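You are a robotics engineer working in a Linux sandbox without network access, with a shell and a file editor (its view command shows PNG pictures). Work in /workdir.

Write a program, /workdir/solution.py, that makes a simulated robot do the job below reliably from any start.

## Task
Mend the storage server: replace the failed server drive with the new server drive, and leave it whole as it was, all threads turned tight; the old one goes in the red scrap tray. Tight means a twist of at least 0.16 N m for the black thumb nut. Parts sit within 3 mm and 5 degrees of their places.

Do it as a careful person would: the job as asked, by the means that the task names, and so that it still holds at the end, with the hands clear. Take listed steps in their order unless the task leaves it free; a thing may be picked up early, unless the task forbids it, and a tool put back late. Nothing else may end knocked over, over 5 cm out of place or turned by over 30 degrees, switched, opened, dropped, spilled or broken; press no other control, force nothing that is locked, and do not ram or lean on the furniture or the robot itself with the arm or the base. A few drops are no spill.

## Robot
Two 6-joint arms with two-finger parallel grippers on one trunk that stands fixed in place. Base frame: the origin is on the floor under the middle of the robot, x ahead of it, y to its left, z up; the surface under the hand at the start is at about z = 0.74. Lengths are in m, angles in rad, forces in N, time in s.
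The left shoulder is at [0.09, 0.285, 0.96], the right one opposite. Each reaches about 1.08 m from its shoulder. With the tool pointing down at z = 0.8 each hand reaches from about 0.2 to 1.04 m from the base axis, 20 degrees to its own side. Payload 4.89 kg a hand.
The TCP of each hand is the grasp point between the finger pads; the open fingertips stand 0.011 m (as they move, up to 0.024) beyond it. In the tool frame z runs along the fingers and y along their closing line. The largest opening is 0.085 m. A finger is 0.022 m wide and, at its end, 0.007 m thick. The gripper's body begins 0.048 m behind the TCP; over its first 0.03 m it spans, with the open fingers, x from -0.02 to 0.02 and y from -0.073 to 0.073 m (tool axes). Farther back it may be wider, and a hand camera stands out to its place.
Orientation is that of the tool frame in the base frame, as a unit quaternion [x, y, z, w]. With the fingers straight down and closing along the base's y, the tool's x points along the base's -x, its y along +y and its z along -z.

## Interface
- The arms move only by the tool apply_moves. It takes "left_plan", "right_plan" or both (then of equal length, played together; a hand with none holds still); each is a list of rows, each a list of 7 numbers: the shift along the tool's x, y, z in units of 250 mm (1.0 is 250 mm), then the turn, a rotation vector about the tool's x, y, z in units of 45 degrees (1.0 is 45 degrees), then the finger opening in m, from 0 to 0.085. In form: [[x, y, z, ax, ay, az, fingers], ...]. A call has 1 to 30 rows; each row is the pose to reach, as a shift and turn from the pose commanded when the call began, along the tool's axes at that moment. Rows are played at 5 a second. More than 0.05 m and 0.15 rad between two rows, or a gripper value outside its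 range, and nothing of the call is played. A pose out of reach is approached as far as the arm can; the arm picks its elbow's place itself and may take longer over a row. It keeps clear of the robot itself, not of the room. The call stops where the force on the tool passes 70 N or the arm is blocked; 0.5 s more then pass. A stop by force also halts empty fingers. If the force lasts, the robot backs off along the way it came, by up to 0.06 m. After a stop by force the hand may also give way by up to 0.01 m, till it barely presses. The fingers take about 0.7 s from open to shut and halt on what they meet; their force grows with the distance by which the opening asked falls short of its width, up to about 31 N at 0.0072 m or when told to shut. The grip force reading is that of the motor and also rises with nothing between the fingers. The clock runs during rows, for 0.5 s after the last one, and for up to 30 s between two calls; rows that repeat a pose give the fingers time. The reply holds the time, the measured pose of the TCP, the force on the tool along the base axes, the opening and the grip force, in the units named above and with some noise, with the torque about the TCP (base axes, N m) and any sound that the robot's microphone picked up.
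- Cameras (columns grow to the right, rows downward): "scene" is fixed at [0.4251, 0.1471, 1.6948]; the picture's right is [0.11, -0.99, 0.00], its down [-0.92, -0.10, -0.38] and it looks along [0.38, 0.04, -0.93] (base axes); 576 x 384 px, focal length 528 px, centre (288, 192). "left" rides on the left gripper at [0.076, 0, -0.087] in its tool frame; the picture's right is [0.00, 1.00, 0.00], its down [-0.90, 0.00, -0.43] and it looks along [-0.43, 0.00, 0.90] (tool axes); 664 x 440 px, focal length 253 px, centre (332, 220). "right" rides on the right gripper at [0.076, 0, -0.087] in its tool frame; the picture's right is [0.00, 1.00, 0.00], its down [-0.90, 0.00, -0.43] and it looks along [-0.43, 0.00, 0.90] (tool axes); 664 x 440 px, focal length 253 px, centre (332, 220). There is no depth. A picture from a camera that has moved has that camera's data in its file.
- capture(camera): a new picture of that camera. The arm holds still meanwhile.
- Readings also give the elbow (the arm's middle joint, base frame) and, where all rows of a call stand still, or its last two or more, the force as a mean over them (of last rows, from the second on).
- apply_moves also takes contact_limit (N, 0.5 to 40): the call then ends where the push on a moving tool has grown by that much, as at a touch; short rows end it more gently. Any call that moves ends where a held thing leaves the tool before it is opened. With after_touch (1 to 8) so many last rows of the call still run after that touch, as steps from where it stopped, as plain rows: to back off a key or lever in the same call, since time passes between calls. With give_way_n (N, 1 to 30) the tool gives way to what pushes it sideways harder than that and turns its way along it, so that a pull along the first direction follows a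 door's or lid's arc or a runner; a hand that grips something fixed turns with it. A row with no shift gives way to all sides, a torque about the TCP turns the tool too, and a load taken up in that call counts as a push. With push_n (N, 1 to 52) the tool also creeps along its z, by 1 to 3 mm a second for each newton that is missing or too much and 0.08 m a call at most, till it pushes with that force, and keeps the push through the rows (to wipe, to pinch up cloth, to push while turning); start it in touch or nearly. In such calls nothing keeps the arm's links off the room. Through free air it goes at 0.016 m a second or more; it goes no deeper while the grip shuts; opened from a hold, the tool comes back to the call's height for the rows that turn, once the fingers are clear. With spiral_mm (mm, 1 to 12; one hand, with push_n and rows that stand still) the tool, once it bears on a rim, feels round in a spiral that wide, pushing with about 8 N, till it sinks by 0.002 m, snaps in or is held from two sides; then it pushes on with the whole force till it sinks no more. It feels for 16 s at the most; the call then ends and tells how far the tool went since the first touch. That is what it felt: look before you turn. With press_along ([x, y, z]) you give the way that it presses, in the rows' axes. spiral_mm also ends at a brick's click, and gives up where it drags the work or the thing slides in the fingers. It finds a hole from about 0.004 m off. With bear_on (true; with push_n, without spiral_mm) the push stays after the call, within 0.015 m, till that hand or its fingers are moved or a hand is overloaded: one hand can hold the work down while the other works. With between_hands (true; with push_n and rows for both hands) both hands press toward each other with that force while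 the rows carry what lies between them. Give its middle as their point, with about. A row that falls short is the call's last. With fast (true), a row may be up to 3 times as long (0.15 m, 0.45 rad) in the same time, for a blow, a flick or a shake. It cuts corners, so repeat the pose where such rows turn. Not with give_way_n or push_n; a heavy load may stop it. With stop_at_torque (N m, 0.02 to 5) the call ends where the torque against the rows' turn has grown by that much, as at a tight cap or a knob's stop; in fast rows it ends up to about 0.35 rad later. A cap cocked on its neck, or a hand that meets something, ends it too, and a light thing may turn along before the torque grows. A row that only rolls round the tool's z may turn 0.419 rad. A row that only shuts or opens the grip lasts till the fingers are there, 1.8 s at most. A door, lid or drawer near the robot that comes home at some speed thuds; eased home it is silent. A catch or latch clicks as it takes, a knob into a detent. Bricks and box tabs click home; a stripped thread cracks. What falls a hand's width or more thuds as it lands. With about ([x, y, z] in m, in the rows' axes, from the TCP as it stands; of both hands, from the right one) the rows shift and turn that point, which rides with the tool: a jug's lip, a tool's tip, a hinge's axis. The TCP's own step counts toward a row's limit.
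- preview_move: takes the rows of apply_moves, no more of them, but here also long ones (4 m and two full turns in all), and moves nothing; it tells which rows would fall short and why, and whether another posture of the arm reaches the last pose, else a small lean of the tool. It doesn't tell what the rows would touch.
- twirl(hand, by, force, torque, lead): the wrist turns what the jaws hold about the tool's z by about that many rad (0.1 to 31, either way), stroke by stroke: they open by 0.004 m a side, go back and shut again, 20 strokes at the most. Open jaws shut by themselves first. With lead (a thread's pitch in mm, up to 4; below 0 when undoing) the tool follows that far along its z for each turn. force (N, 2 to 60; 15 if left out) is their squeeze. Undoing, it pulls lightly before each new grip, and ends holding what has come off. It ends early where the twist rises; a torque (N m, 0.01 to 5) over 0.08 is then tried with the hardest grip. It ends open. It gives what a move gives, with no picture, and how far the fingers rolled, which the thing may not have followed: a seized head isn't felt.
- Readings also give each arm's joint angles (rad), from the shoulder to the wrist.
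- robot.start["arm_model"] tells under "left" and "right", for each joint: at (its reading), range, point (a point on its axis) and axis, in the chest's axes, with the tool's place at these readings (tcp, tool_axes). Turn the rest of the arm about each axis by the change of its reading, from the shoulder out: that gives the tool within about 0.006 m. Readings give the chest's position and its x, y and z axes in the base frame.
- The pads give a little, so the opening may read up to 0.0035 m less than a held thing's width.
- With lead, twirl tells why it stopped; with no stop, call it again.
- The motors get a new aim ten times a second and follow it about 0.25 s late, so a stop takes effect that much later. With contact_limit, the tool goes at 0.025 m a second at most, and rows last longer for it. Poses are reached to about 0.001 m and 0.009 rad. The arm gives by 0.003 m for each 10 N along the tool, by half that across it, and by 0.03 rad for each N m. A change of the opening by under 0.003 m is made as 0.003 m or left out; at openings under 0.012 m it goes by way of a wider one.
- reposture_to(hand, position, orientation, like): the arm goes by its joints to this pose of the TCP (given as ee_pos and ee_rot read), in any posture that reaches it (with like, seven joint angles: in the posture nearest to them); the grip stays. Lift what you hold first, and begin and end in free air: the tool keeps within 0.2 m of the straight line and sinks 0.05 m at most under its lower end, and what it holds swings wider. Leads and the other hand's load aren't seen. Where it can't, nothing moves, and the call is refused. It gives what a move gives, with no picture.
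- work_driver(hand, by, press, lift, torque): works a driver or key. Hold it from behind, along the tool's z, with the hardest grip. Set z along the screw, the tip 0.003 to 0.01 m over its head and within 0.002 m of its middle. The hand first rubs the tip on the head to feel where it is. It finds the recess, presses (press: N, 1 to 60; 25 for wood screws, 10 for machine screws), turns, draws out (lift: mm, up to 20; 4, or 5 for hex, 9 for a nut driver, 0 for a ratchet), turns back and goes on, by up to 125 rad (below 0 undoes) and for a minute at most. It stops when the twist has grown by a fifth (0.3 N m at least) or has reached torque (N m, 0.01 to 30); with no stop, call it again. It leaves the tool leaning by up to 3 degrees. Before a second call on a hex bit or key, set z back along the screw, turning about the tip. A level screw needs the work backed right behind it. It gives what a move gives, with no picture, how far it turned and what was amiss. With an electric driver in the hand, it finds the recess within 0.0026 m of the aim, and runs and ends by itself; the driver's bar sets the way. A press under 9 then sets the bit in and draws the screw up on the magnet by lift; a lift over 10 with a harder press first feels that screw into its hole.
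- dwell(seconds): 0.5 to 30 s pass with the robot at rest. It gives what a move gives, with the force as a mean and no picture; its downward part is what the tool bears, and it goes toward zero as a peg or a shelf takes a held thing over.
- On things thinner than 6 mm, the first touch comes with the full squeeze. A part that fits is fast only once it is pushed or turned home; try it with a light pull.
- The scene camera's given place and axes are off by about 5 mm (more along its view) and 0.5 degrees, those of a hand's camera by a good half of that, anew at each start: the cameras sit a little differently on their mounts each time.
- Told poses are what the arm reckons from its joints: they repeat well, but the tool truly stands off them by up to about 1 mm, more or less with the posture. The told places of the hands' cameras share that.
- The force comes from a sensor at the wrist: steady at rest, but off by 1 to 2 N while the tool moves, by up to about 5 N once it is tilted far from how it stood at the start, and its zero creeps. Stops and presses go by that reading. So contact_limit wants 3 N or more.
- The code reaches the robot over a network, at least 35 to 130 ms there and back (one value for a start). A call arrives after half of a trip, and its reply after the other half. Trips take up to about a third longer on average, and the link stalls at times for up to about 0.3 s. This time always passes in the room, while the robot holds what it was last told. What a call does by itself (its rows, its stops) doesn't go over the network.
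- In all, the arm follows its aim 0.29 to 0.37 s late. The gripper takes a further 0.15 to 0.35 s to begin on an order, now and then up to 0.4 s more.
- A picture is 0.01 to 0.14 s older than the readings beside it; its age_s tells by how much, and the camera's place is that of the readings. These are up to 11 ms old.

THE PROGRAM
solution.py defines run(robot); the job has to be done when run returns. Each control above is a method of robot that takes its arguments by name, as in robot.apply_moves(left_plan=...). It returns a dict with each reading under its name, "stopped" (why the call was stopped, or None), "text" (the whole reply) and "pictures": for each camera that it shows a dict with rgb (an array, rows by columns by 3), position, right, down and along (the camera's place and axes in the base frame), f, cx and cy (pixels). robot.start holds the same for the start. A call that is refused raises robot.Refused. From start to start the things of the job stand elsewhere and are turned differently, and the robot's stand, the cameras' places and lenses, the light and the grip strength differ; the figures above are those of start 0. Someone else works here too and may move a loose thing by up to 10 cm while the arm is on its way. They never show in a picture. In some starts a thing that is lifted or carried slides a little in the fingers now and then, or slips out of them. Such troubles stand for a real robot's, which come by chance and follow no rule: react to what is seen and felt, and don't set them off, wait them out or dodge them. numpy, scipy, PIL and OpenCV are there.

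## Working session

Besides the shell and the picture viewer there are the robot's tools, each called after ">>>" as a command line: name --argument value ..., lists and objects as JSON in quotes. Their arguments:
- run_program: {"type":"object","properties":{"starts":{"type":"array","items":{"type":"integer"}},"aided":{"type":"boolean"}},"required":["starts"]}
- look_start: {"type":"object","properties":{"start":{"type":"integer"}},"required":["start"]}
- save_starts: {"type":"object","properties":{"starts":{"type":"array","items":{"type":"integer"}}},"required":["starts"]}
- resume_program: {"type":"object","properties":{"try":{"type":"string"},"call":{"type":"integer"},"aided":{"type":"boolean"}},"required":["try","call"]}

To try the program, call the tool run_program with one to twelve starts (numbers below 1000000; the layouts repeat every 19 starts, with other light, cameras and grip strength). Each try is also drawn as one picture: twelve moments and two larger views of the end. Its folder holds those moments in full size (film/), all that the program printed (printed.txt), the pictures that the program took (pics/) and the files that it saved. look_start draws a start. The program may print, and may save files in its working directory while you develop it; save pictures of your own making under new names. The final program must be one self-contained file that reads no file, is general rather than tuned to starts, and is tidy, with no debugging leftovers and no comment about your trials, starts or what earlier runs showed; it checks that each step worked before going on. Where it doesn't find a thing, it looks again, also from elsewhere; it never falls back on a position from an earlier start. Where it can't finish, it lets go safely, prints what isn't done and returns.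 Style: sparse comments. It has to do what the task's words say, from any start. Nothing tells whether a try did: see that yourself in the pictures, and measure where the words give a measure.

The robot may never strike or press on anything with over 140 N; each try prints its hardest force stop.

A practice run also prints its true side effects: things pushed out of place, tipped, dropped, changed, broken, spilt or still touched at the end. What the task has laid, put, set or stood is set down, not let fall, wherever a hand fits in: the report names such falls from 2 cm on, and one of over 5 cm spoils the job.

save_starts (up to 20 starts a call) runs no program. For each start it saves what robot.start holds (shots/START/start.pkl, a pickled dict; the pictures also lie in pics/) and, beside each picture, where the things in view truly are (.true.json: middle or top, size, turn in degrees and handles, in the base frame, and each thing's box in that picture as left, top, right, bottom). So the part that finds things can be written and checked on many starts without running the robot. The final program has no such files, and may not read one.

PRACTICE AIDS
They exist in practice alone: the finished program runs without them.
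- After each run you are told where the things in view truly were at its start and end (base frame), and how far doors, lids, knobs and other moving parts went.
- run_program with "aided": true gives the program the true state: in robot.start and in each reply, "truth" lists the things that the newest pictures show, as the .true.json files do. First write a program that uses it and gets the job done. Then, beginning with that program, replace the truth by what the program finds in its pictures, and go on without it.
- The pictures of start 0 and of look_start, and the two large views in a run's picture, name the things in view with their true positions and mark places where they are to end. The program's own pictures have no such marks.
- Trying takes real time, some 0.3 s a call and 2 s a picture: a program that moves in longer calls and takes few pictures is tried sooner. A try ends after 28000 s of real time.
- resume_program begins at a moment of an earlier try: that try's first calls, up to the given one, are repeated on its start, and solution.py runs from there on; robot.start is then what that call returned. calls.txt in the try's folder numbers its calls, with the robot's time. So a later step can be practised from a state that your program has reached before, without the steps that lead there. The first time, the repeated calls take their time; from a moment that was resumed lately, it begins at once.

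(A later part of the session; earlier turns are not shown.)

```bash
cd /workdir; ls; ls dev; wc -l dev/p*.py
```

```text
dev
pics
runs
shots
solution.py
start0
tmp
L
build.sh
dbg.py
e1.py
e2.py
e3.py
e4.py
e5.py
e6.py
lib0.py
lib1.py
mont.py
old
p1.py
p2.py
p3.py
p4.py
p5.py
resume.py
sub.py
t1.py
t10.py
t11.py
t2.py
t3.py
t4.py
t5.py
t6.py
t7.py
t8.py
t9.py
v.py
vis0.py
x.py
   71 dev/p1.py
  208 dev/p2.py
  250 dev/p3.py
  226 dev/p4.py
  542 dev/p5.py
 1297 total
```

```bash
cd /workdir; cat dev/p1.py dev/p2.py
```

```text
"""Swaps the failed drive of the storage server and closes the server again."""
from collections import namedtuple

import cv2
import numpy as np
from scipy.optimize import least_squares
from scipy.spatial.transform import Rotation

PI = np.pi
UP = np.array([0.0, 0.0, 1.0])
CAMERA = (0.076, 0.0, -0.087)


def wrap(angle, period=2 * PI):
    return (angle + period / 2) % period - period / 2


def frame(position=(0, 0, 0), yaw=0.0):
    T = np.eye(4)
    T[:3, :3] = Rotation.from_euler('z', yaw).as_matrix()
    T[:3, 3] = position
    return T


def twist(values):
    T = frame(values[:3])
    T[:3, :3] = Rotation.from_rotvec(values[3:]).as_matrix()
    return T


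def untwist(T):
    return np.r_[T[:3, 3], Rotation.from_matrix(T[:3, :3]).as_rotvec()]


def place(T, points):
    return np.asarray(points, float) @ T[:3, :3].T + T[:3, 3]


def yaw_of(T):
    return np.arctan2(-T[0, 1], T[1, 1])


def lean_of(T):
    return np.arctan2(-T[2, 0], -T[2, 2])


def gap(a, b):
    """Horizontal distance between two frames."""
    return np.linalg.norm(a[:2, 3] - b[:2, 3])


def tool(position, yaw=0.0, lean=0.0):
    """Fingers down. At yaw 0 the camera is on the robot's side; a positive lean lowers it."""
    return frame(position, yaw) @ twist([0, 0, 0, 0, PI - lean, 0])


def raised(T, height):
    return frame(UP * height) @ T


def at_height(T, z):
    return raised(T, z - T[2, 3])


def tilt_of(T):
    return np.arccos(np.clip(T[2, 2], -1, 1))


def corners(T, part, margin=0.0):
    x, y = np.add(part.half, margin)
    return place(T, [(a, b, c) for a in (-x, x) for b in (-y, y) for c in (part.bottom - margin, part.top + margin)])


class View:
    """One picture. `mount` is the camera's correction, shared with its arm and refined in place."""

    def __init__(self, picture, mount=None, tool_pose=None, opening=0.085):
        self.rgb = picture['rgb'].astype(np.float32)
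        self.f = picture['f']
        self.centre = np.array([picture['cx'], picture['cy']]) - 0.5
        self.told = frame(picture['position'] if tool_pose is None else place(tool_pose, CAMERA))
        self.told[:3, :3] = np.column_stack([picture[k] for k in ('right', 'down', 'along')])
        self.mount = np.zeros(6) if mount is None else mount
        self.tool = tool_pose
        r, g, b = cv2.split(self.rgb)
        green, red = g - (r + b) / 2, r - (g + b) / 2
        white = self.rgb.min(-1)
        self.channels = {'grey': (r + g + b) / 3, 'white': white, 'lit': 2 * self.rgb.max(-1) - white,
                         'green': green, 'red': red, 'vivid': np.maximum(green, red)}
        self.clear = np.ones(r.shape, np.float32)
        if tool_pose is not None:
            self.mask_gripper(opening)

    def camera(self, mount=None):
        return self.told @ twist(self.mount if mount is None else mount)

    def project(self, points, mount=None):
        C = self.camera(mount)
        local = (points - C[:3, 3]) @ C[:3, :3]
        return self.centre + self.f * local[..., :2] / np.maximum(local[..., 2:], 1e-3)

    def mask_gripper(self, opening):
        half, tip = opening / 2, finger_tip(opening)
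        boxes = [(0.012, half - 0.001, half + 0.009, tip - 0.04, tip),
                 (0.009, half + 0.006, half + 0.017, tip - 0.04, tip - 0.012),
                 (0.02, half * 0.75, half + 0.012, -0.06, tip - 0.042),
                 (0.012, half * 0.75, half + 0.028, -0.06, tip - 0.04),
                 (0.012, half * 0.4, 0.045 + half * 0.7, -0.075, tip - 0.055),
                 (0.022, 0, 0.04, -0.085, -0.058)]
        margin = 5 if self.mount.any() else 21
        for side in (-1, 1):
            for x, y0, y1, z0, z1 in boxes:
                self.mask(place(self.tool, [(a, side * b, c) for a in (-x, x) for b in (y0, y1) for c in (z0, z1)]))
        self.clear = cv2.erode(self.clear, np.ones((margin, margin), np.uint8))

    def mask(self, points):
        cv2.fillConvexPoly(self.clear, cv2.convexHull(self.project(points).astype(np.int32)), 0)

    def sample(self, image, pixels):
        pixels = np.asarray(pixels, np.float32)
        flat = pixels.reshape(-1, pixels.shape[-2], 2)
        values = cv2.remap(image, flat, None, cv2.INTER_LINEAR, borderValue=0)
        return values.reshape(pixels.shape[:-1] + image.shape[2:])

    def plan_view(self, image, T, half, step):
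        """The image as it lies on the xy plane of T (rows along x), and where it is seen."""
        xs, ys = (np.arange(-round(h / step), round(h / step) + 1) * step for h in half)
        grid = np.stack([*np.meshgrid(xs, ys, indexing='ij'), np.zeros((len(xs), len(ys)))], -1)
        pixels = self.project(place(T, grid))
        return self.sample(image, pixels), self.sample(self.clear, pixels) > 0.99

    def mean(self, channel, points):
        pixels = self.project(np.asarray(points))
        seen = self.sample(self.clear, pixels) > 0.99
        return np.median(self.sample(self.channels[channel], pixels)[seen]) if seen.sum() > 2 else np.nan


def finger_tip(opening):
    return np.interp(opening, [0, 0.025, 0.045, 0.07, 0.085], [0.024, 0.0235, 0.0215, 0.016, 0.011])


def edge(start, end, outward, count, channel, sign, limit=1.0):
    """Samples of a straight edge; sign 1 is brighter inside, -1 darker inside, 0 either."""
    start, end = np.array(start, float), np.array(end, float)
    along = (end - start) / np.linalg.norm(end - start)
    return [(start + (end - start) * t, along, np.array(outward, float), channel, sign, limit)
            for t in (np.arange(count) + 1) / (count + 1)]


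def outline(x, y, z, hx, hy, counts, channel, sign, limit=1.0):
    edges = []
    for s in (-1, 1):
        edges += edge((x - hx, y + s * hy, z), (x + hx, y + s * hy, z), (0, s, 0), counts[0], channel, sign, limit)
        edges += edge((x + s * hx, y - hy, z), (x + s * hx, y + hy, z), (s, 0, 0), counts[1], channel, sign)
    return edges


def arc(x, y, z, radius, angles, channel, sign):
    return [(np.array([x + radius * c, y + radius * s, z]), np.array([-s, c, 0]), np.array([c, s, 0]),
             channel, sign, 1.0) for c, s in zip(np.cos(angles), np.sin(angles))]


def find_edges(view, model, T, span):
    """Looks across each model edge for the picture's edge; also counts the edges that agree and those in view."""
    model = [e for e in model if e[5] >= span]
    points, along, outward, channel, sign, _ = (np.array(column) for column in zip(*model))
    at = view.project(place(T, points))
    tangent = view.project(place(T, points + 1e-4 * along)) - at
    tangent /= np.linalg.norm(tangent, axis=1, keepdims=True)
    normal = tangent[:, ::-1] * [1, -1]
    scale = np.sum((view.project(place(T, points + 1e-4 * outward)) - at) * normal, 1) / 1e-4
    normal *= np.sign(scale)[:, None]
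    reach = np.clip(np.abs(scale) * span, 1.6, 24)
    offsets = np.arange(-np.ceil(reach.max()) - 1.5, np.ceil(reach.max()) + 1.6, 0.5)
    line = at[:, None] + offsets[:, None] * normal[:, None]
    profile = np.zeros(line.shape[:2])
    for name in set(channel):
        rows = channel == name
        profile[rows] = np.mean([view.sample(view.channels[name], line[rows] + k * tangent[rows, None])
                                 for k in (-1, 0, 1)], 0)
    drop = profile[:, :-3] - profile[:, 3:]
    drop = np.where(sign[:, None] == 0, np.abs(drop), drop * sign[:, None])
    offsets = (offsets[:-3] + offsets[3:]) / 2
    clear = view.sample(view.clear, line) > 0.99
    peak = np.zeros_like(drop, bool)
    peak[:, 1:-1] = (drop[:, 1:-1] >= drop[:, :-2]) & (drop[:, 1:-1] > drop[:, 2:])
    near = np.abs(offsets) / reach[:, None]
    merit = drop * (1 - 0.5 * near ** 2) * (peak & (near <= 1) & clear[:, :-3] & clear[:, 3:])
    best = np.clip(merit.argmax(1), 1, len(offsets) - 2)
    rows = np.arange(len(best))
    seen = view.sample(view.clear, at) > 0.99
    found = seen & (merit[rows, best] > 6)
    a, b, c = (drop[rows, best + k] for k in (-1, 0, 1))
    shift = offsets[best] + 0.25 * (a - c) / np.minimum(a - 2 * b + c, -1e-6)
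    pixels = at + shift[:, None] * normal
    return (points[found], pixels[found], normal[found]), np.sum(found & (np.abs(shift) < 0.8)), seen.sum()


def agreement(view, model, T, span=0.001):
    _, good, seen = find_edges(view, model, T, span)
    return good / max(seen, 0.25 * len(model))


def support(view, model, T):
    _, good, seen = find_edges(view, model, T, 0.001)
    return 2 * good - seen


def misfit(view, match, T, mount=None):
    points, pixels, normals = match
    return np.sum((view.project(place(T, points), mount) - pixels) * normals, 1)


def soften(residual, scale):
    return scale * np.sign(residual) * np.sqrt(np.log1p((residual / scale) ** 2))


FLAT = (0.03, 0.03, 1e-5, 1e-5, 1e-5, 0.2)
LEVEL = (0.03, 0.03, 0.02, 1e-5, 1e-5, 0.2)
FREE = (0.03, 0.03, 0.02, 0.1, 0.1, 0.2)


def fit(views, model, guess, freedom=FLAT, spans=(0.006, 0.004, 0.002, 0.001)):
    """Refines a pose on the edges of the views; returns it with the share of edges that agree."""
    freedom = np.array(freedom)
    x = np.zeros(6)
    for span in spans:
        T = guess @ twist(x * freedom)
        matches = [find_edges(v, model, T, span)[0] for v in views]
        scale = max(0.4, span * 400)

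        def residual(values):
            moved = guess @ twist(values * freedom)
            return np.concatenate([soften(misfit(v, m, moved), scale) for v, m in zip(views, matches)] + [values])
        x = least_squares(residual, x, method='lm', max_nfev=100).x
    T = guess @ twist(x * freedom)
    return T, np.mean([agreement(v, model, T, spans[-1]) for v in views])


def draw(patches, xs, ys, step):
    image = np.zeros((len(xs), len(ys)), np.float32)
    for x, y, hx, hy, value in patches:
        if hy is None:
            inside = hx - np.hypot(xs[:, None] - x, ys - y)
        else:
            inside = np.minimum(hx - abs(xs[:, None] - x), hy - abs(ys - y))
        image += np.clip(inside / step + 0.5, 0, 1) * (value - image)
    return image


def search(view, pattern, centre, radius, yaws, step, count=1):
    """The best matches of a flat pattern around a point, as (score, frame), best first."""
    channel, half, patches = pattern
    xs, ys = (np.arange(-round(h / step), round(h / step) + 1) * step for h in half)
    template = cv2.GaussianBlur(draw(patches, xs, ys, step), (0, 0), 1.0)
    apart = min(half)
    found = []
    for yaw in yaws:
        T = frame(centre, yaw)
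        image, seen = view.plan_view(view.channels[channel], T, np.add(half, radius), step)
        if not seen.any():
            continue
        image[~seen] = np.median(image[seen])
        image = cv2.GaussianBlur(image, (0, 0), 1.0)
        score = cv2.matchTemplate(image, template, cv2.TM_CCOEFF_NORMED)
        middle = np.s_[len(xs) // 2:len(xs) // 2 + score.shape[0], len(ys) // 2:len(ys) // 2 + score.shape[1]]
        level, square, share = (cv2.blur(a, template.shape[::-1])[middle] for a in (image, image ** 2, 1.0 * seen))
        spread = np.sqrt(np.maximum(square - level ** 2, 0))
        score *= spread / np.hypot(spread, 5) * np.clip(share * 2, 0, 1)
        for _ in range(count):
            i, j = np.unravel_index(score.argmax(), score.shape)
            offset = np.subtract((i, j), np.array(score.shape) // 2) * step
            found.append((score[i, j], T @ frame((*offset, 0))))
            cv2.circle(score, (int(j), int(i)), int(apart / step), -1, -1)
    best = []
    for score, T in sorted(found, key=lambda m: -m[0]):
        if all(gap(T, other) > apart for _, other in best):
            best.append((score, T))
    return best[:count]
```

```bash
cd /workdir; cat dev/p3.py
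```

```text
# Heights over the bench, and sizes. The server's frame lies in the middle of its hood's top, y along it.
BENCH = 0.74
SERVER_TOP, HOOD_HEIGHT = 0.118, 0.048
NUT_HEIGHT, NUT_COLLAR, NUT_RADIUS = 0.018, 0.005, 0.0117
STUDS, BAYS, BAY_TOP = (0.07, -0.07), (0.045, 0.015, -0.015, -0.045), -0.008
DRIVE_LENGTH, SPARE_TOP, TRAY_FLOOR, TRAY_RIM = 0.1, 0.104, 0.004, 0.028
PITCH, THREAD = 0.0008, 0.005
VENT_PITCH = 0.006
ALL_YAWS = np.radians(np.arange(-90, 90, 6))

Part = namedtuple('Part', 'name half bottom top')
NUT = Part('nut', (NUT_RADIUS, NUT_RADIUS), 0, NUT_HEIGHT)
HOOD = Part('hood', (0.05, 0.084), -HOOD_HEIGHT, 0)
FAILED = Part('failed drive', (0.035, 0.005), -DRIVE_LENGTH, 0)
SPARE = FAILED._replace(name='new drive')

HOOD_EDGES = outline(0, 0, 0, 0.05, 0.084, (14, 20), 'grey', 0) + [
    e for x in (-0.03, 0.03) for k in range(-8, 9)
    for e in outline(x, VENT_PITCH * k, 0, 0.011, 0.001, (3, 1), 'grey', -1, limit=0.0025)]
HOOD_PATTERN = ('white', (0.056, 0.09), [
    (0, 0, 0.056, 0.09, 0.4), (0, 0, 0.05, 0.084, 1), (0, 0, 0.009, 0.027, 0.1),
    (0.03, 0, 0.011, 0.05, 0.65), (-0.03, 0, 0.011, 0.05, 0.65),
    (0, 0.07, 0.012, None, 0.55), (0, -0.07, 0.012, None, 0.55)])
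HOLDER_PATTERN = ('green', (0.072, 0.054), [(0, 0, 0.06, 0.0425, 1), (0, 0, 0.035, 0.012, 0.7)])
STRIP_PATTERN = ('green', (0.036, 0.0075), [(0, 0, 0.03, 0.0042, 1), (0, 0, 0.006, 0.003, 0.5)])
TRAY_PATTERN = ('red', (0.087, 0.072), [(0, 0, 0.075, 0.06, 1)])
TRAY_EDGES = outline(0, 0, 0, 0.075, 0.06, (15, 12), 'red', 1)
NUT_PATTERN = ('lit', (0.021, 0.021), [(0, 0, 0.021, 0.021, 1), (0, 0, 0.0135, None, 0)])


def strip_edges(y=0.0, z=0.0, channel='green'):
    return outline(0, y, z, 0.0302, 0.0042, (12, 4), channel, 1)


def nut_edges(view, T):
    """The outline of an upright nut (frame at its foot): far half of the top, near half of the knurl's base."""
    camera = place(np.linalg.inv(T), view.camera()[:3, 3])
    towards = np.arctan2(camera[1], camera[0])
    half = np.linspace(-1.45, 1.45, 21)
    return (arc(0, 0, NUT_HEIGHT, NUT_RADIUS, towards + PI + half, 'lit', -1)
            + arc(0, 0, NUT_COLLAR, NUT_RADIUS, towards + half, 'lit', -1))


def like(T, reference):
    """T, turned by half a turn if that brings it nearer to the reference."""
    return T if abs(wrap(yaw_of(T) - yaw_of(reference))) <= PI / 2 else T @ frame(yaw=PI)


def attempts(guess):
    """Search windows (radius, yaws), first the near one."""
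    yield 0.012, yaw_of(guess) + np.radians(np.arange(-6, 7, 3))
    yield 0.13, yaw_of(guess) + ALL_YAWS


def fit_hood(view, T, freedom):
    T, share = fit([view], HOOD_EDGES, T, freedom)
    for _ in range(3):
        # The vents repeat, so the fit may have caught the wrong ones.
        shift = max(range(-12, 13), key=lambda k: support(view, HOOD_EDGES, T @ frame((0, k * VENT_PITCH, 0))))
        if shift == 0:
            break
        T, share = fit([view], HOOD_EDGES, T @ frame((0, shift * VENT_PITCH, 0)), freedom, (0.002, 0.001))
    return T, share


def see_hood(view, guess, freedom=FLAT):
    best, most = fit_hood(view, guess, freedom)
    for radius, yaws in attempts(guess):
        if most > 0.86:
            break
        for _, T in search(view, HOOD_PATTERN, guess[:3, 3], radius, yaws, 0.002, 2):
            T, share = fit_hood(view, T, freedom)
            if share > most:
                best, most = T, share
    return best if most > 0.75 else None


def see_case(view, guess, bays):
    """The open server, by the strips of the drives in these bays and by its rim."""
    pattern = ('vivid', (0.04, 0.08), [(0, y, 0.03, 0.0042, 1) for y in bays])
    strips = [e for y in bays for e in strip_edges(y, BAY_TOP, 'vivid')]
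    rim = outline(0, 0, -HOOD_HEIGHT, 0.0501, 0.0842, (8, 12), 'grey', 0)
    for radius, yaws in attempts(guess):
        for score, T in search(view, pattern, guess[:3, 3] + BAY_TOP * UP, radius, yaws, 0.0015, 3):
            T, share = fit([view], strips, raised(T, -BAY_TOP), FLAT, (0.003, 0.002, 0.001))
            if share > 0.6 and agreement(view, rim, T, 0.002) > 0.3:
                return T
    return None


def see_strip(view, guess, radius):
    yaws = yaw_of(guess) + np.radians(np.arange(-9, 10, 3))
    for score, T in search(view, STRIP_PATTERN, guess[:3, 3], radius, yaws, 0.001):
        T, share = fit([view], strip_edges(), T, FLAT, (0.003, 0.002, 0.001))
        if score > 0.4 and share > 0.6:
            return T
    return None


def holders(view, centre, radius, yaws):
    """Places where the new drive may stand, as (score, frame of its top)."""
    found = []
    for score, T in search(view, HOLDER_PATTERN, centre - (SPARE_TOP - 0.006) * UP, radius, yaws, 0.003, 3):
        T = raised(T, SPARE_TOP - 0.006)
        strips = search(view, STRIP_PATTERN, T[:3, 3], 0.015, yaw_of(T) + np.radians([-8, -4, 0, 4, 8]), 0.0015)
        found += [((score + more) / 2, top) for more, top in strips]
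    return sorted(found, key=lambda m: -m[0])


def see_spare(view, guess):
    found = see_strip(view, guess, 0.008)
    if found is None:
        for score, T in holders(view, guess[:3, 3], 0.13, yaw_of(guess) + ALL_YAWS):
            found = see_strip(view, T, 0.005) if score > 0.45 else None
            if found is not None:
                break
    return found


def see_tray(view, guess):
    for radius, yaws in attempts(guess):
        for score, T in search(view, TRAY_PATTERN, guess[:3, 3], radius, yaws, 0.003):
            T, share = fit([view], TRAY_EDGES, T, FLAT, (0.012, 0.008, 0.004, 0.002))
            if score > 0.55 and share > 0.4:
                return T
    return None


def see_nuts(view, centre, radius):
    """Upright nuts whose foot is at the centre's height, nearest first."""
    found = []
    middle = (NUT_HEIGHT + NUT_COLLAR) / 2
    for score, T in search(view, NUT_PATTERN, centre + middle * UP, radius, [0], 0.0015, 8):
        T = raised(T, -middle)
        if score > 0.45:
            T, share = fit([view], nut_edges(view, T), T, (0.03, 0.03) + (1e-5,) * 4, (0.004, 0.002, 0.001))
            if share > 0.65 and all(gap(T, other) > 0.01 for other in found):
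                found.append(T)
    return sorted(found, key=lambda T: gap(T, frame(centre)))


def stud_is_bare(view, server, stud):
    ring = [(0.007 * np.cos(a), stud + 0.007 * np.sin(a), 0.02) for a in np.arange(12) * PI / 6]
    sheet = [(x, 0.9 * stud, 0) for x in (-0.04, -0.03, -0.02, 0.02, 0.03, 0.04)]
    return view.mean('lit', place(server, ring)) > 0.4 * view.mean('lit', place(server, sheet))


def strip_colour(view, T):
    points = place(T, [(x, 0, 0) for x in np.linspace(-0.028, 0.028, 29)])
    return next((colour for colour in ('red', 'green') if view.mean(colour, points) > 20), None)


def tray_is_empty(view, tray):
    red, seen = view.plan_view(view.channels['red'], raised(tray, TRAY_FLOOR + 0.01 - TRAY_RIM), (0.05, 0.035), 0.002)
    return seen.mean() < 0.3 or np.mean(red[seen] < 20) < 0.25


def held_nut(view, guess):
    """The nut between the fingers; the picture tells its shift along the tool's x, the height is taken as given."""
    rim = [e for e in nut_edges(view, guess) if abs(e[2][0]) > 0.6]
    T, share = fit([view], rim, guess, (0.005,) + (1e-5,) * 5, (0.006, 0.003, 0.0015))
    return T if share > 0.5 else None


def held_drive(view, guess):
    """A drive pinched by its faces (frame at its top), seen on its edge."""
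    near = np.sign(place(np.linalg.inv(guess), view.camera()[:3, 3])[0])
    x, half = 0.035 * near, 0.0047
    model = strip_edges() + edge((x, -half, -DRIVE_LENGTH), (x, half, -DRIVE_LENGTH), (0, 0, -1), 4, 'grey', -1)
    for s in (-1, 1):
        model += edge((x, s * half, -0.02), (x, s * half, -DRIVE_LENGTH), (0, s, 0), 12, 'grey', -1)
    T, share = fit([view], model, guess, (0.01, 0.0005, 0.01, 0.01, 0.1, 0.005), (0.012, 0.008, 0.004, 0.002, 0.001))
    return T if share > 0.6 else None


def calibrate(views, hood, mount, height):
    """Finds how the camera sits on the hand from several views of the hood; returns the hood's frame."""
    matches = []
    for view in views:
        T = see_hood(view, hood, FREE)
        if T is not None:
            matches.append((view, find_edges(view, HOOD_EDGES, like(T, hood), 0.001)[0]))
    if len(matches) < len(views) - 1:
        return None
    start = frame((*hood[:2, 3], height), yaw_of(hood))

    def residual(x):
        T = start @ frame(x[:3], x[3])
        return np.concatenate([soften(misfit(v, m, T, x[4:]), 0.5) for v, m in matches]
                              + [x[4:] / 0.005, 3 * soften(x[2:3] / 0.001, 1.0)])
    x = least_squares(residual, np.r_[np.zeros(4), mount], x_scale=0.001).x
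    T = start @ frame(x[:3], x[3])
    if max(np.median(np.abs(misfit(v, m, T, x[4:]))) for v, m in matches) > 0.5:
        return None
    mount[:] = x[4:]
    return T


class Floor:
    """Where the bench is bare, judged by its colour."""
    STEP, HALF = 0.005, (0.4, 0.5)

    def __init__(self, views, origin):
        self.origin = origin
        xs, ys = (np.arange(-round(h / self.STEP), round(h / self.STEP) + 1) * self.STEP for h in self.HALF)
        self.points = np.stack(np.meshgrid(xs + origin[0], ys + origin[1], indexing='ij'), -1)
        bare = np.zeros(self.points.shape[:2], bool)
        near = np.linalg.norm(self.points - origin[:2], axis=-1) < 0.25
        for view in views:
            image, seen = view.plan_view(cv2.GaussianBlur(view.rgb, (0, 0), 1.0), frame(origin), self.HALF, self.STEP)
            total = image.sum(-1) + 1
            hue = image[..., ::2] / total[..., None]
            lit = seen & near & (total > 120)
            if lit.sum() < 100:
                continue
            counts, *bins = np.histogram2d(*hue[lit].T, bins=50, range=[(0, 0.3), (0.3, 0.7)])
            if counts.max() < 5:
                continue
            peak = np.unravel_index(cv2.GaussianBlur(counts, (0, 0), 1.5).argmax(), counts.shape)
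            alike = np.linalg.norm(hue - [b[k] + (b[1] - b[0]) / 2 for b, k in zip(bins, peak)], axis=-1) < 0.04
            level = total / np.median(total[alike & lit])
            bare |= seen & alike & (level > 0.5) & (level < 1.7)
        self.bare = cv2.medianBlur(bare.astype(np.uint8), 3)

    def room(self, boxes):
        """Distance of each point from the nearest thing or edge."""
        bare = self.bare.copy()
        for T, half, _ in boxes:
            local = (self.points - T[:2, 3]) @ frame(yaw=yaw_of(T))[:2, :2]
            bare[np.all(np.abs(local) < half, -1)] = 0
        bare[[0, -1]] = bare[:, [0, -1]] = 0
        return cv2.distanceTransform(bare, cv2.DIST_L2, 5) * self.STEP

    def places(self, boxes, half, yaws, margin, near):
        """Frames on the bench for a footprint, the roomiest (up to the margin) and nearest first."""
        room = self.room(boxes)
        ticks = np.arange(-20, 21) * self.STEP
        cells = np.stack(np.meshgrid(ticks, ticks, indexing='ij'), -1)
        cost = 0.03 * np.linalg.norm(self.points - near[:2], axis=-1) + 0.02 * self.points[..., 0]
        merits = []
        for rank, yaw in enumerate(yaws):
            footprint = np.all(np.abs(cells @ frame(yaw=yaw)[:2, :2]) <= half, -1)
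            left = cv2.erode(room, footprint.astype(np.uint8))
            merits.append(np.where(left > 0.3 * margin, np.minimum(left, margin) - cost - 0.0002 * rank, -np.inf))
        merits = np.array(merits)[:, ::2, ::2]
        for index in np.argsort(-merits, axis=None)[:np.isfinite(merits).sum()]:
            k, i, j = np.unravel_index(index, merits.shape)
            yield frame((*self.points[2 * i, 2 * j], self.origin[2]), yaws[k])
```

```bash
cd /workdir; cat dev/p4.py
```

```text
SHUT, WIDE = 0.0, 0.085
SAFE, CLEAR, HIGH = BENCH + 0.19, BENCH + 0.146, BENCH + 0.27
SEEK = [(0, 0, 0)] + [(r * np.cos(a), r * np.sin(a), 0) for r, count in ((0.0012, 6), (0.0024, 12))
                      for a in np.linspace(0, 2 * PI, count, endpoint=False)]


class Trouble(Exception):
    """A step did not work; it may be tried again."""


class Lost(Trouble):
    """A part is not where it should be; `where` is its last known frame."""

    def __init__(self, text, where):
        super().__init__(text)
        self.where = where


def hand_spheres(pose, opening):
    """The hand as spheres: centres and radii."""
    half = opening / 2
    spheres = [(0, 0, -0.07, 0.022), (0, 0, -0.14, 0.056), (0, 0, -0.19, 0.056), (0, 0, -0.24, 0.06),
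               (0.08, 0, -0.1, 0.03)]
    spheres += [(0.044 * np.cos(a), 0.044 * np.sin(a), -0.095, 0.012) for a in np.arange(16) * PI / 8]
    for side in (-1, 1):
        spheres += [(0, side * (half + 0.002), 0.008, 0.012), (0, side * (half + 0.006), -0.015, 0.014),
                    (0, side * (half + 0.012), -0.04, 0.018), (0, side * (0.025 + 0.7 * half), -0.065, 0.02)]
    spheres = np.array(spheres)
    return place(pose, spheres[:, :3]), spheres[:, 3]


def clearance(pose, opening, boxes):
    """Least distance between the hand and upright boxes (frame, half size, top)."""
    centres, radii = hand_spheres(pose, opening)
    least = np.inf
    for T, size, top in boxes:
        local = (centres[:, :2] - T[:2, 3]) @ frame(yaw=yaw_of(T))[:2, :2]
        beyond = np.maximum(np.column_stack([np.abs(local) - size, centres[:, 2] - top]), 0)
        least = min(least, np.min(np.linalg.norm(beyond, axis=1) - radii))
    return least


def delivering(target, held, point=(0, 0, 0)):
    """The tool pose that brings a thing, held at `held` in the tool's frame, to the target."""
    pose = target @ np.linalg.inv(held)
    pose = tool((0, 0, 0), yaw_of(pose), lean_of(pose))
    pose[:3, 3] = place(target, point) - place(pose @ held, point)
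    return pose


class Arm:
    def __init__(self, robot, hand):
        self.robot, self.hand = robot, hand
        self.side = 1 if hand == 'left' else -1
        self.shoulder = np.array([0.06, 0.42 * self.side, 0.96])
        self.rest = tool((0.45, 0.47 * self.side, 1.1))
        self.mount = np.zeros(6)
        self.opening, self.heard = WIDE, ''
        self.load = self.held = self.gauge = None
        self.read(robot.start)

    def read(self, reply):
        self.pose = frame(reply[self.hand + '_ee_pos'])
        self.pose[:3, :3] = Rotation.from_quat(reply[self.hand + '_ee_rot']).as_matrix()
        self.aim = self.pose
        self.width = reply[self.hand + '_gripper_width']
        self.squeeze = reply[self.hand + '_grip_force']
        self.heard += ' '.join(line for line in reply.get('text', '').splitlines() if line.startswith('heard'))
        stopped = reply.get('stopped') or ''
        if self.load and (self.width < 0.5 * self.gauge or 'left the tool' in stopped):
            part, self.load = self.load, None
            raise Lost(f'the {part.name} slipped out of the fingers', self.pose @ self.held)
        return stopped

    @property
    def height(self):
        return self.pose[2, 3]

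    def wrist(self, pose):
        """The wrist's place seen from the shoulder, and the azimuth of the arm's plane."""
        v = pose[:3, 3] - 0.242 * pose[:3, 2] - self.shoulder
        return v, np.arctan2(v[1], v[0]) + self.side * np.arcsin(0.134 / max(np.hypot(v[0], v[1]), 0.14))

    def yaw(self, pose):
        azimuth = self.wrist(pose)[1]
        return azimuth + wrap(yaw_of(pose) - azimuth)

    def slack(self, pose):
        """How much farther the arm could stretch at this pose."""
        v, azimuth = self.wrist(pose)
        normal = np.array([-np.sin(azimuth), np.cos(azimuth), 0])
        link = np.cross(pose[:3, 2], normal)
        v = v - 0.1 * link / np.linalg.norm(link)
        return 0.817 - np.linalg.norm(v - normal * (v @ normal))

    def ease(self, poses):
        if any(abs(self.yaw(pose) - self.wrist(pose)[1]) > 2.93 for pose in poses):
            return -1.0
        return min(self.slack(pose) for pose in poses)

    def within(self, pose):
        """The pose, drawn towards the shoulder as far as reach demands."""
        pose = pose.copy()
        while self.slack(pose) < 0.006 and gap(pose, frame(self.shoulder)) > 0.3:
            pose[:2, 3] += 0.002 * (self.shoulder[:2] - pose[:2, 3]) / gap(pose, frame(self.shoulder))
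        return pose

    def play(self, poses, **options):
        rows = []
        for pose in poses:
            step = untwist(np.linalg.inv(self.aim) @ pose)
            rows.append([float(v) for v in (*step[:3] / 0.25, *step[3:] / (PI / 4), self.opening)])
        stopped = self.read(self.robot.apply_moves(**{self.hand + '_plan': rows}, **options))
        # Rows count from the commanded pose, of which the reading is only a rough measure.
        error = untwist(np.linalg.inv(poses[-1]) @ self.pose)
        if not stopped and 'push_n' not in options and np.linalg.norm(error[:3]) < 0.003:
            self.aim = poses[-1] @ twist(0.3 * error)
        return stopped

    def line(self, target, step):
        start = np.r_[self.aim[:3, 3], self.yaw(self.aim), lean_of(self.aim)]
        change = np.r_[target[:3, 3], self.yaw(target), lean_of(target)] - start
        count = int(np.ceil(max(np.linalg.norm(change[:3]) / step, np.linalg.norm(change[3:]) / 0.13, 1)))
        return [tool(v[:3], *v[3:]) for v in start + change * np.arange(1, count + 1)[:, None] / count]

    def move(self, target, step=0.04, limit=None, loose=False):
        """Goes straight to the target, or as straight as reach allows if loose; returns whether a touch ended it."""
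        options = {'contact_limit': limit} if limit else {}
        short = 0
        while short < 3:
            poses = [self.within(pose) if loose else pose for pose in self.line(target, step)]
            last = len(poses) <= 22
            stopped = self.play(poses[:22] + poses[-1:] * (2 if last and not limit else 0), **options)
            if limit and 'as much as was asked' in stopped:
                return True
            if stopped:
                raise Trouble(f'the {self.hand} arm was stopped')
            if np.linalg.norm(self.pose[:3, 3] - poses[:22][-1][:3, 3]) > 0.004:
                short += 1
            elif last:
                return False
        raise Trouble(f'the {self.hand} arm fell short')

    def align(self, target):
        for _ in range(3):
            self.move(target)
            if gap(self.pose, target) < 0.0005:
                return

    def lower(self, target):
        """Goes to a pose where nothing should be in the way, feeling for what is."""
        for _ in range(2):
            if not self.move(target, 0.004, limit=5) or self.height < target[2, 3] + 0.002:
                return
            self.move(raised(self.aim, 0.004))
        raise Trouble('something is in the way')

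    def touch(self, target, beyond=0.008):
        """Goes down slowly till it bears; returns how far above the target that was."""
        if not self.move(raised(target, -beyond), 0.0015, limit=4):
            return -np.inf
        return self.height - target[2, 3]

    def seek(self, target, lift, tolerance, beyond):
        """Lowers the load to the target, trying round about it for as long as it catches higher up."""
        for offset in SEEK:
            pose = frame(offset) @ target
            self.align(raised(pose, lift))
            above = self.touch(pose, beyond)
            if above < tolerance:
                return above
            lift = above + 0.004
            self.move(raised(self.aim, 0.004))
        raise Trouble(f'the {self.load.name} does not go into its place')

    def cruising(self, pose):
        """The height at which the hand and its load clear everything on the bench."""
        if not self.load:
            return SAFE
        return max(SAFE, CLEAR + pose[2, 3] - corners(pose @ self.held, self.load)[:, 2].min())

    def rise(self, height=0.0):
        height = max(height, self.cruising(self.aim))
        if self.height < height - 0.003:
            self.move(at_height(self.aim, height), 0.02, loose=True)

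    def travel(self, target):
        """Goes over everything to the target, or to above it."""
        height = max(self.cruising(target), self.cruising(tool(target[:3, 3], 0, lean_of(self.aim))))
        self.rise(height)
        self.move(at_height(target, max(height, target[2, 3])), 0.025 if self.load else 0.035, loose=True)

    def park(self):
        if gap(self.pose, self.rest) > 0.01:
            self.travel(self.rest)

    def jaws(self, opening):
        self.opening, self.load = opening, None
        self.play([self.aim] * 2)

    def hold(self, part, T):
        self.load, self.held, self.gauge = part, np.linalg.inv(self.pose) @ T, self.width

    def grasp(self, part, T, width, tolerance=0.0035):
        opening = self.opening
        self.jaws(SHUT)
        if abs(self.width - width) > tolerance:
            self.jaws(opening)
            raise Trouble(f'the fingers missed the {part.name}')
        self.hold(part, T)

    def twirl(self, by, **options):
        """Turns a nut along its thread; returns why that stopped and how far the fingers rolled."""
        reply = self.robot.twirl(hand=self.hand, by=by, force=30, lead=float(np.sign(by)) * PITCH * 1000, **options)
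        stopped = self.read(reply)
        self.opening = SHUT if self.squeeze > 5 else self.width
        return stopped, abs(np.sum(reply.get('fingers rolled', 0.0)))

    def look(self, at_load=False):
        picture = self.robot.capture(camera=self.hand)['pictures'][self.hand]
        view = View(picture, self.mount, self.pose, self.width)
        if self.load and not at_load:
            view.mask(corners(self.pose @ self.held, self.load, 0.003))
        return view
```

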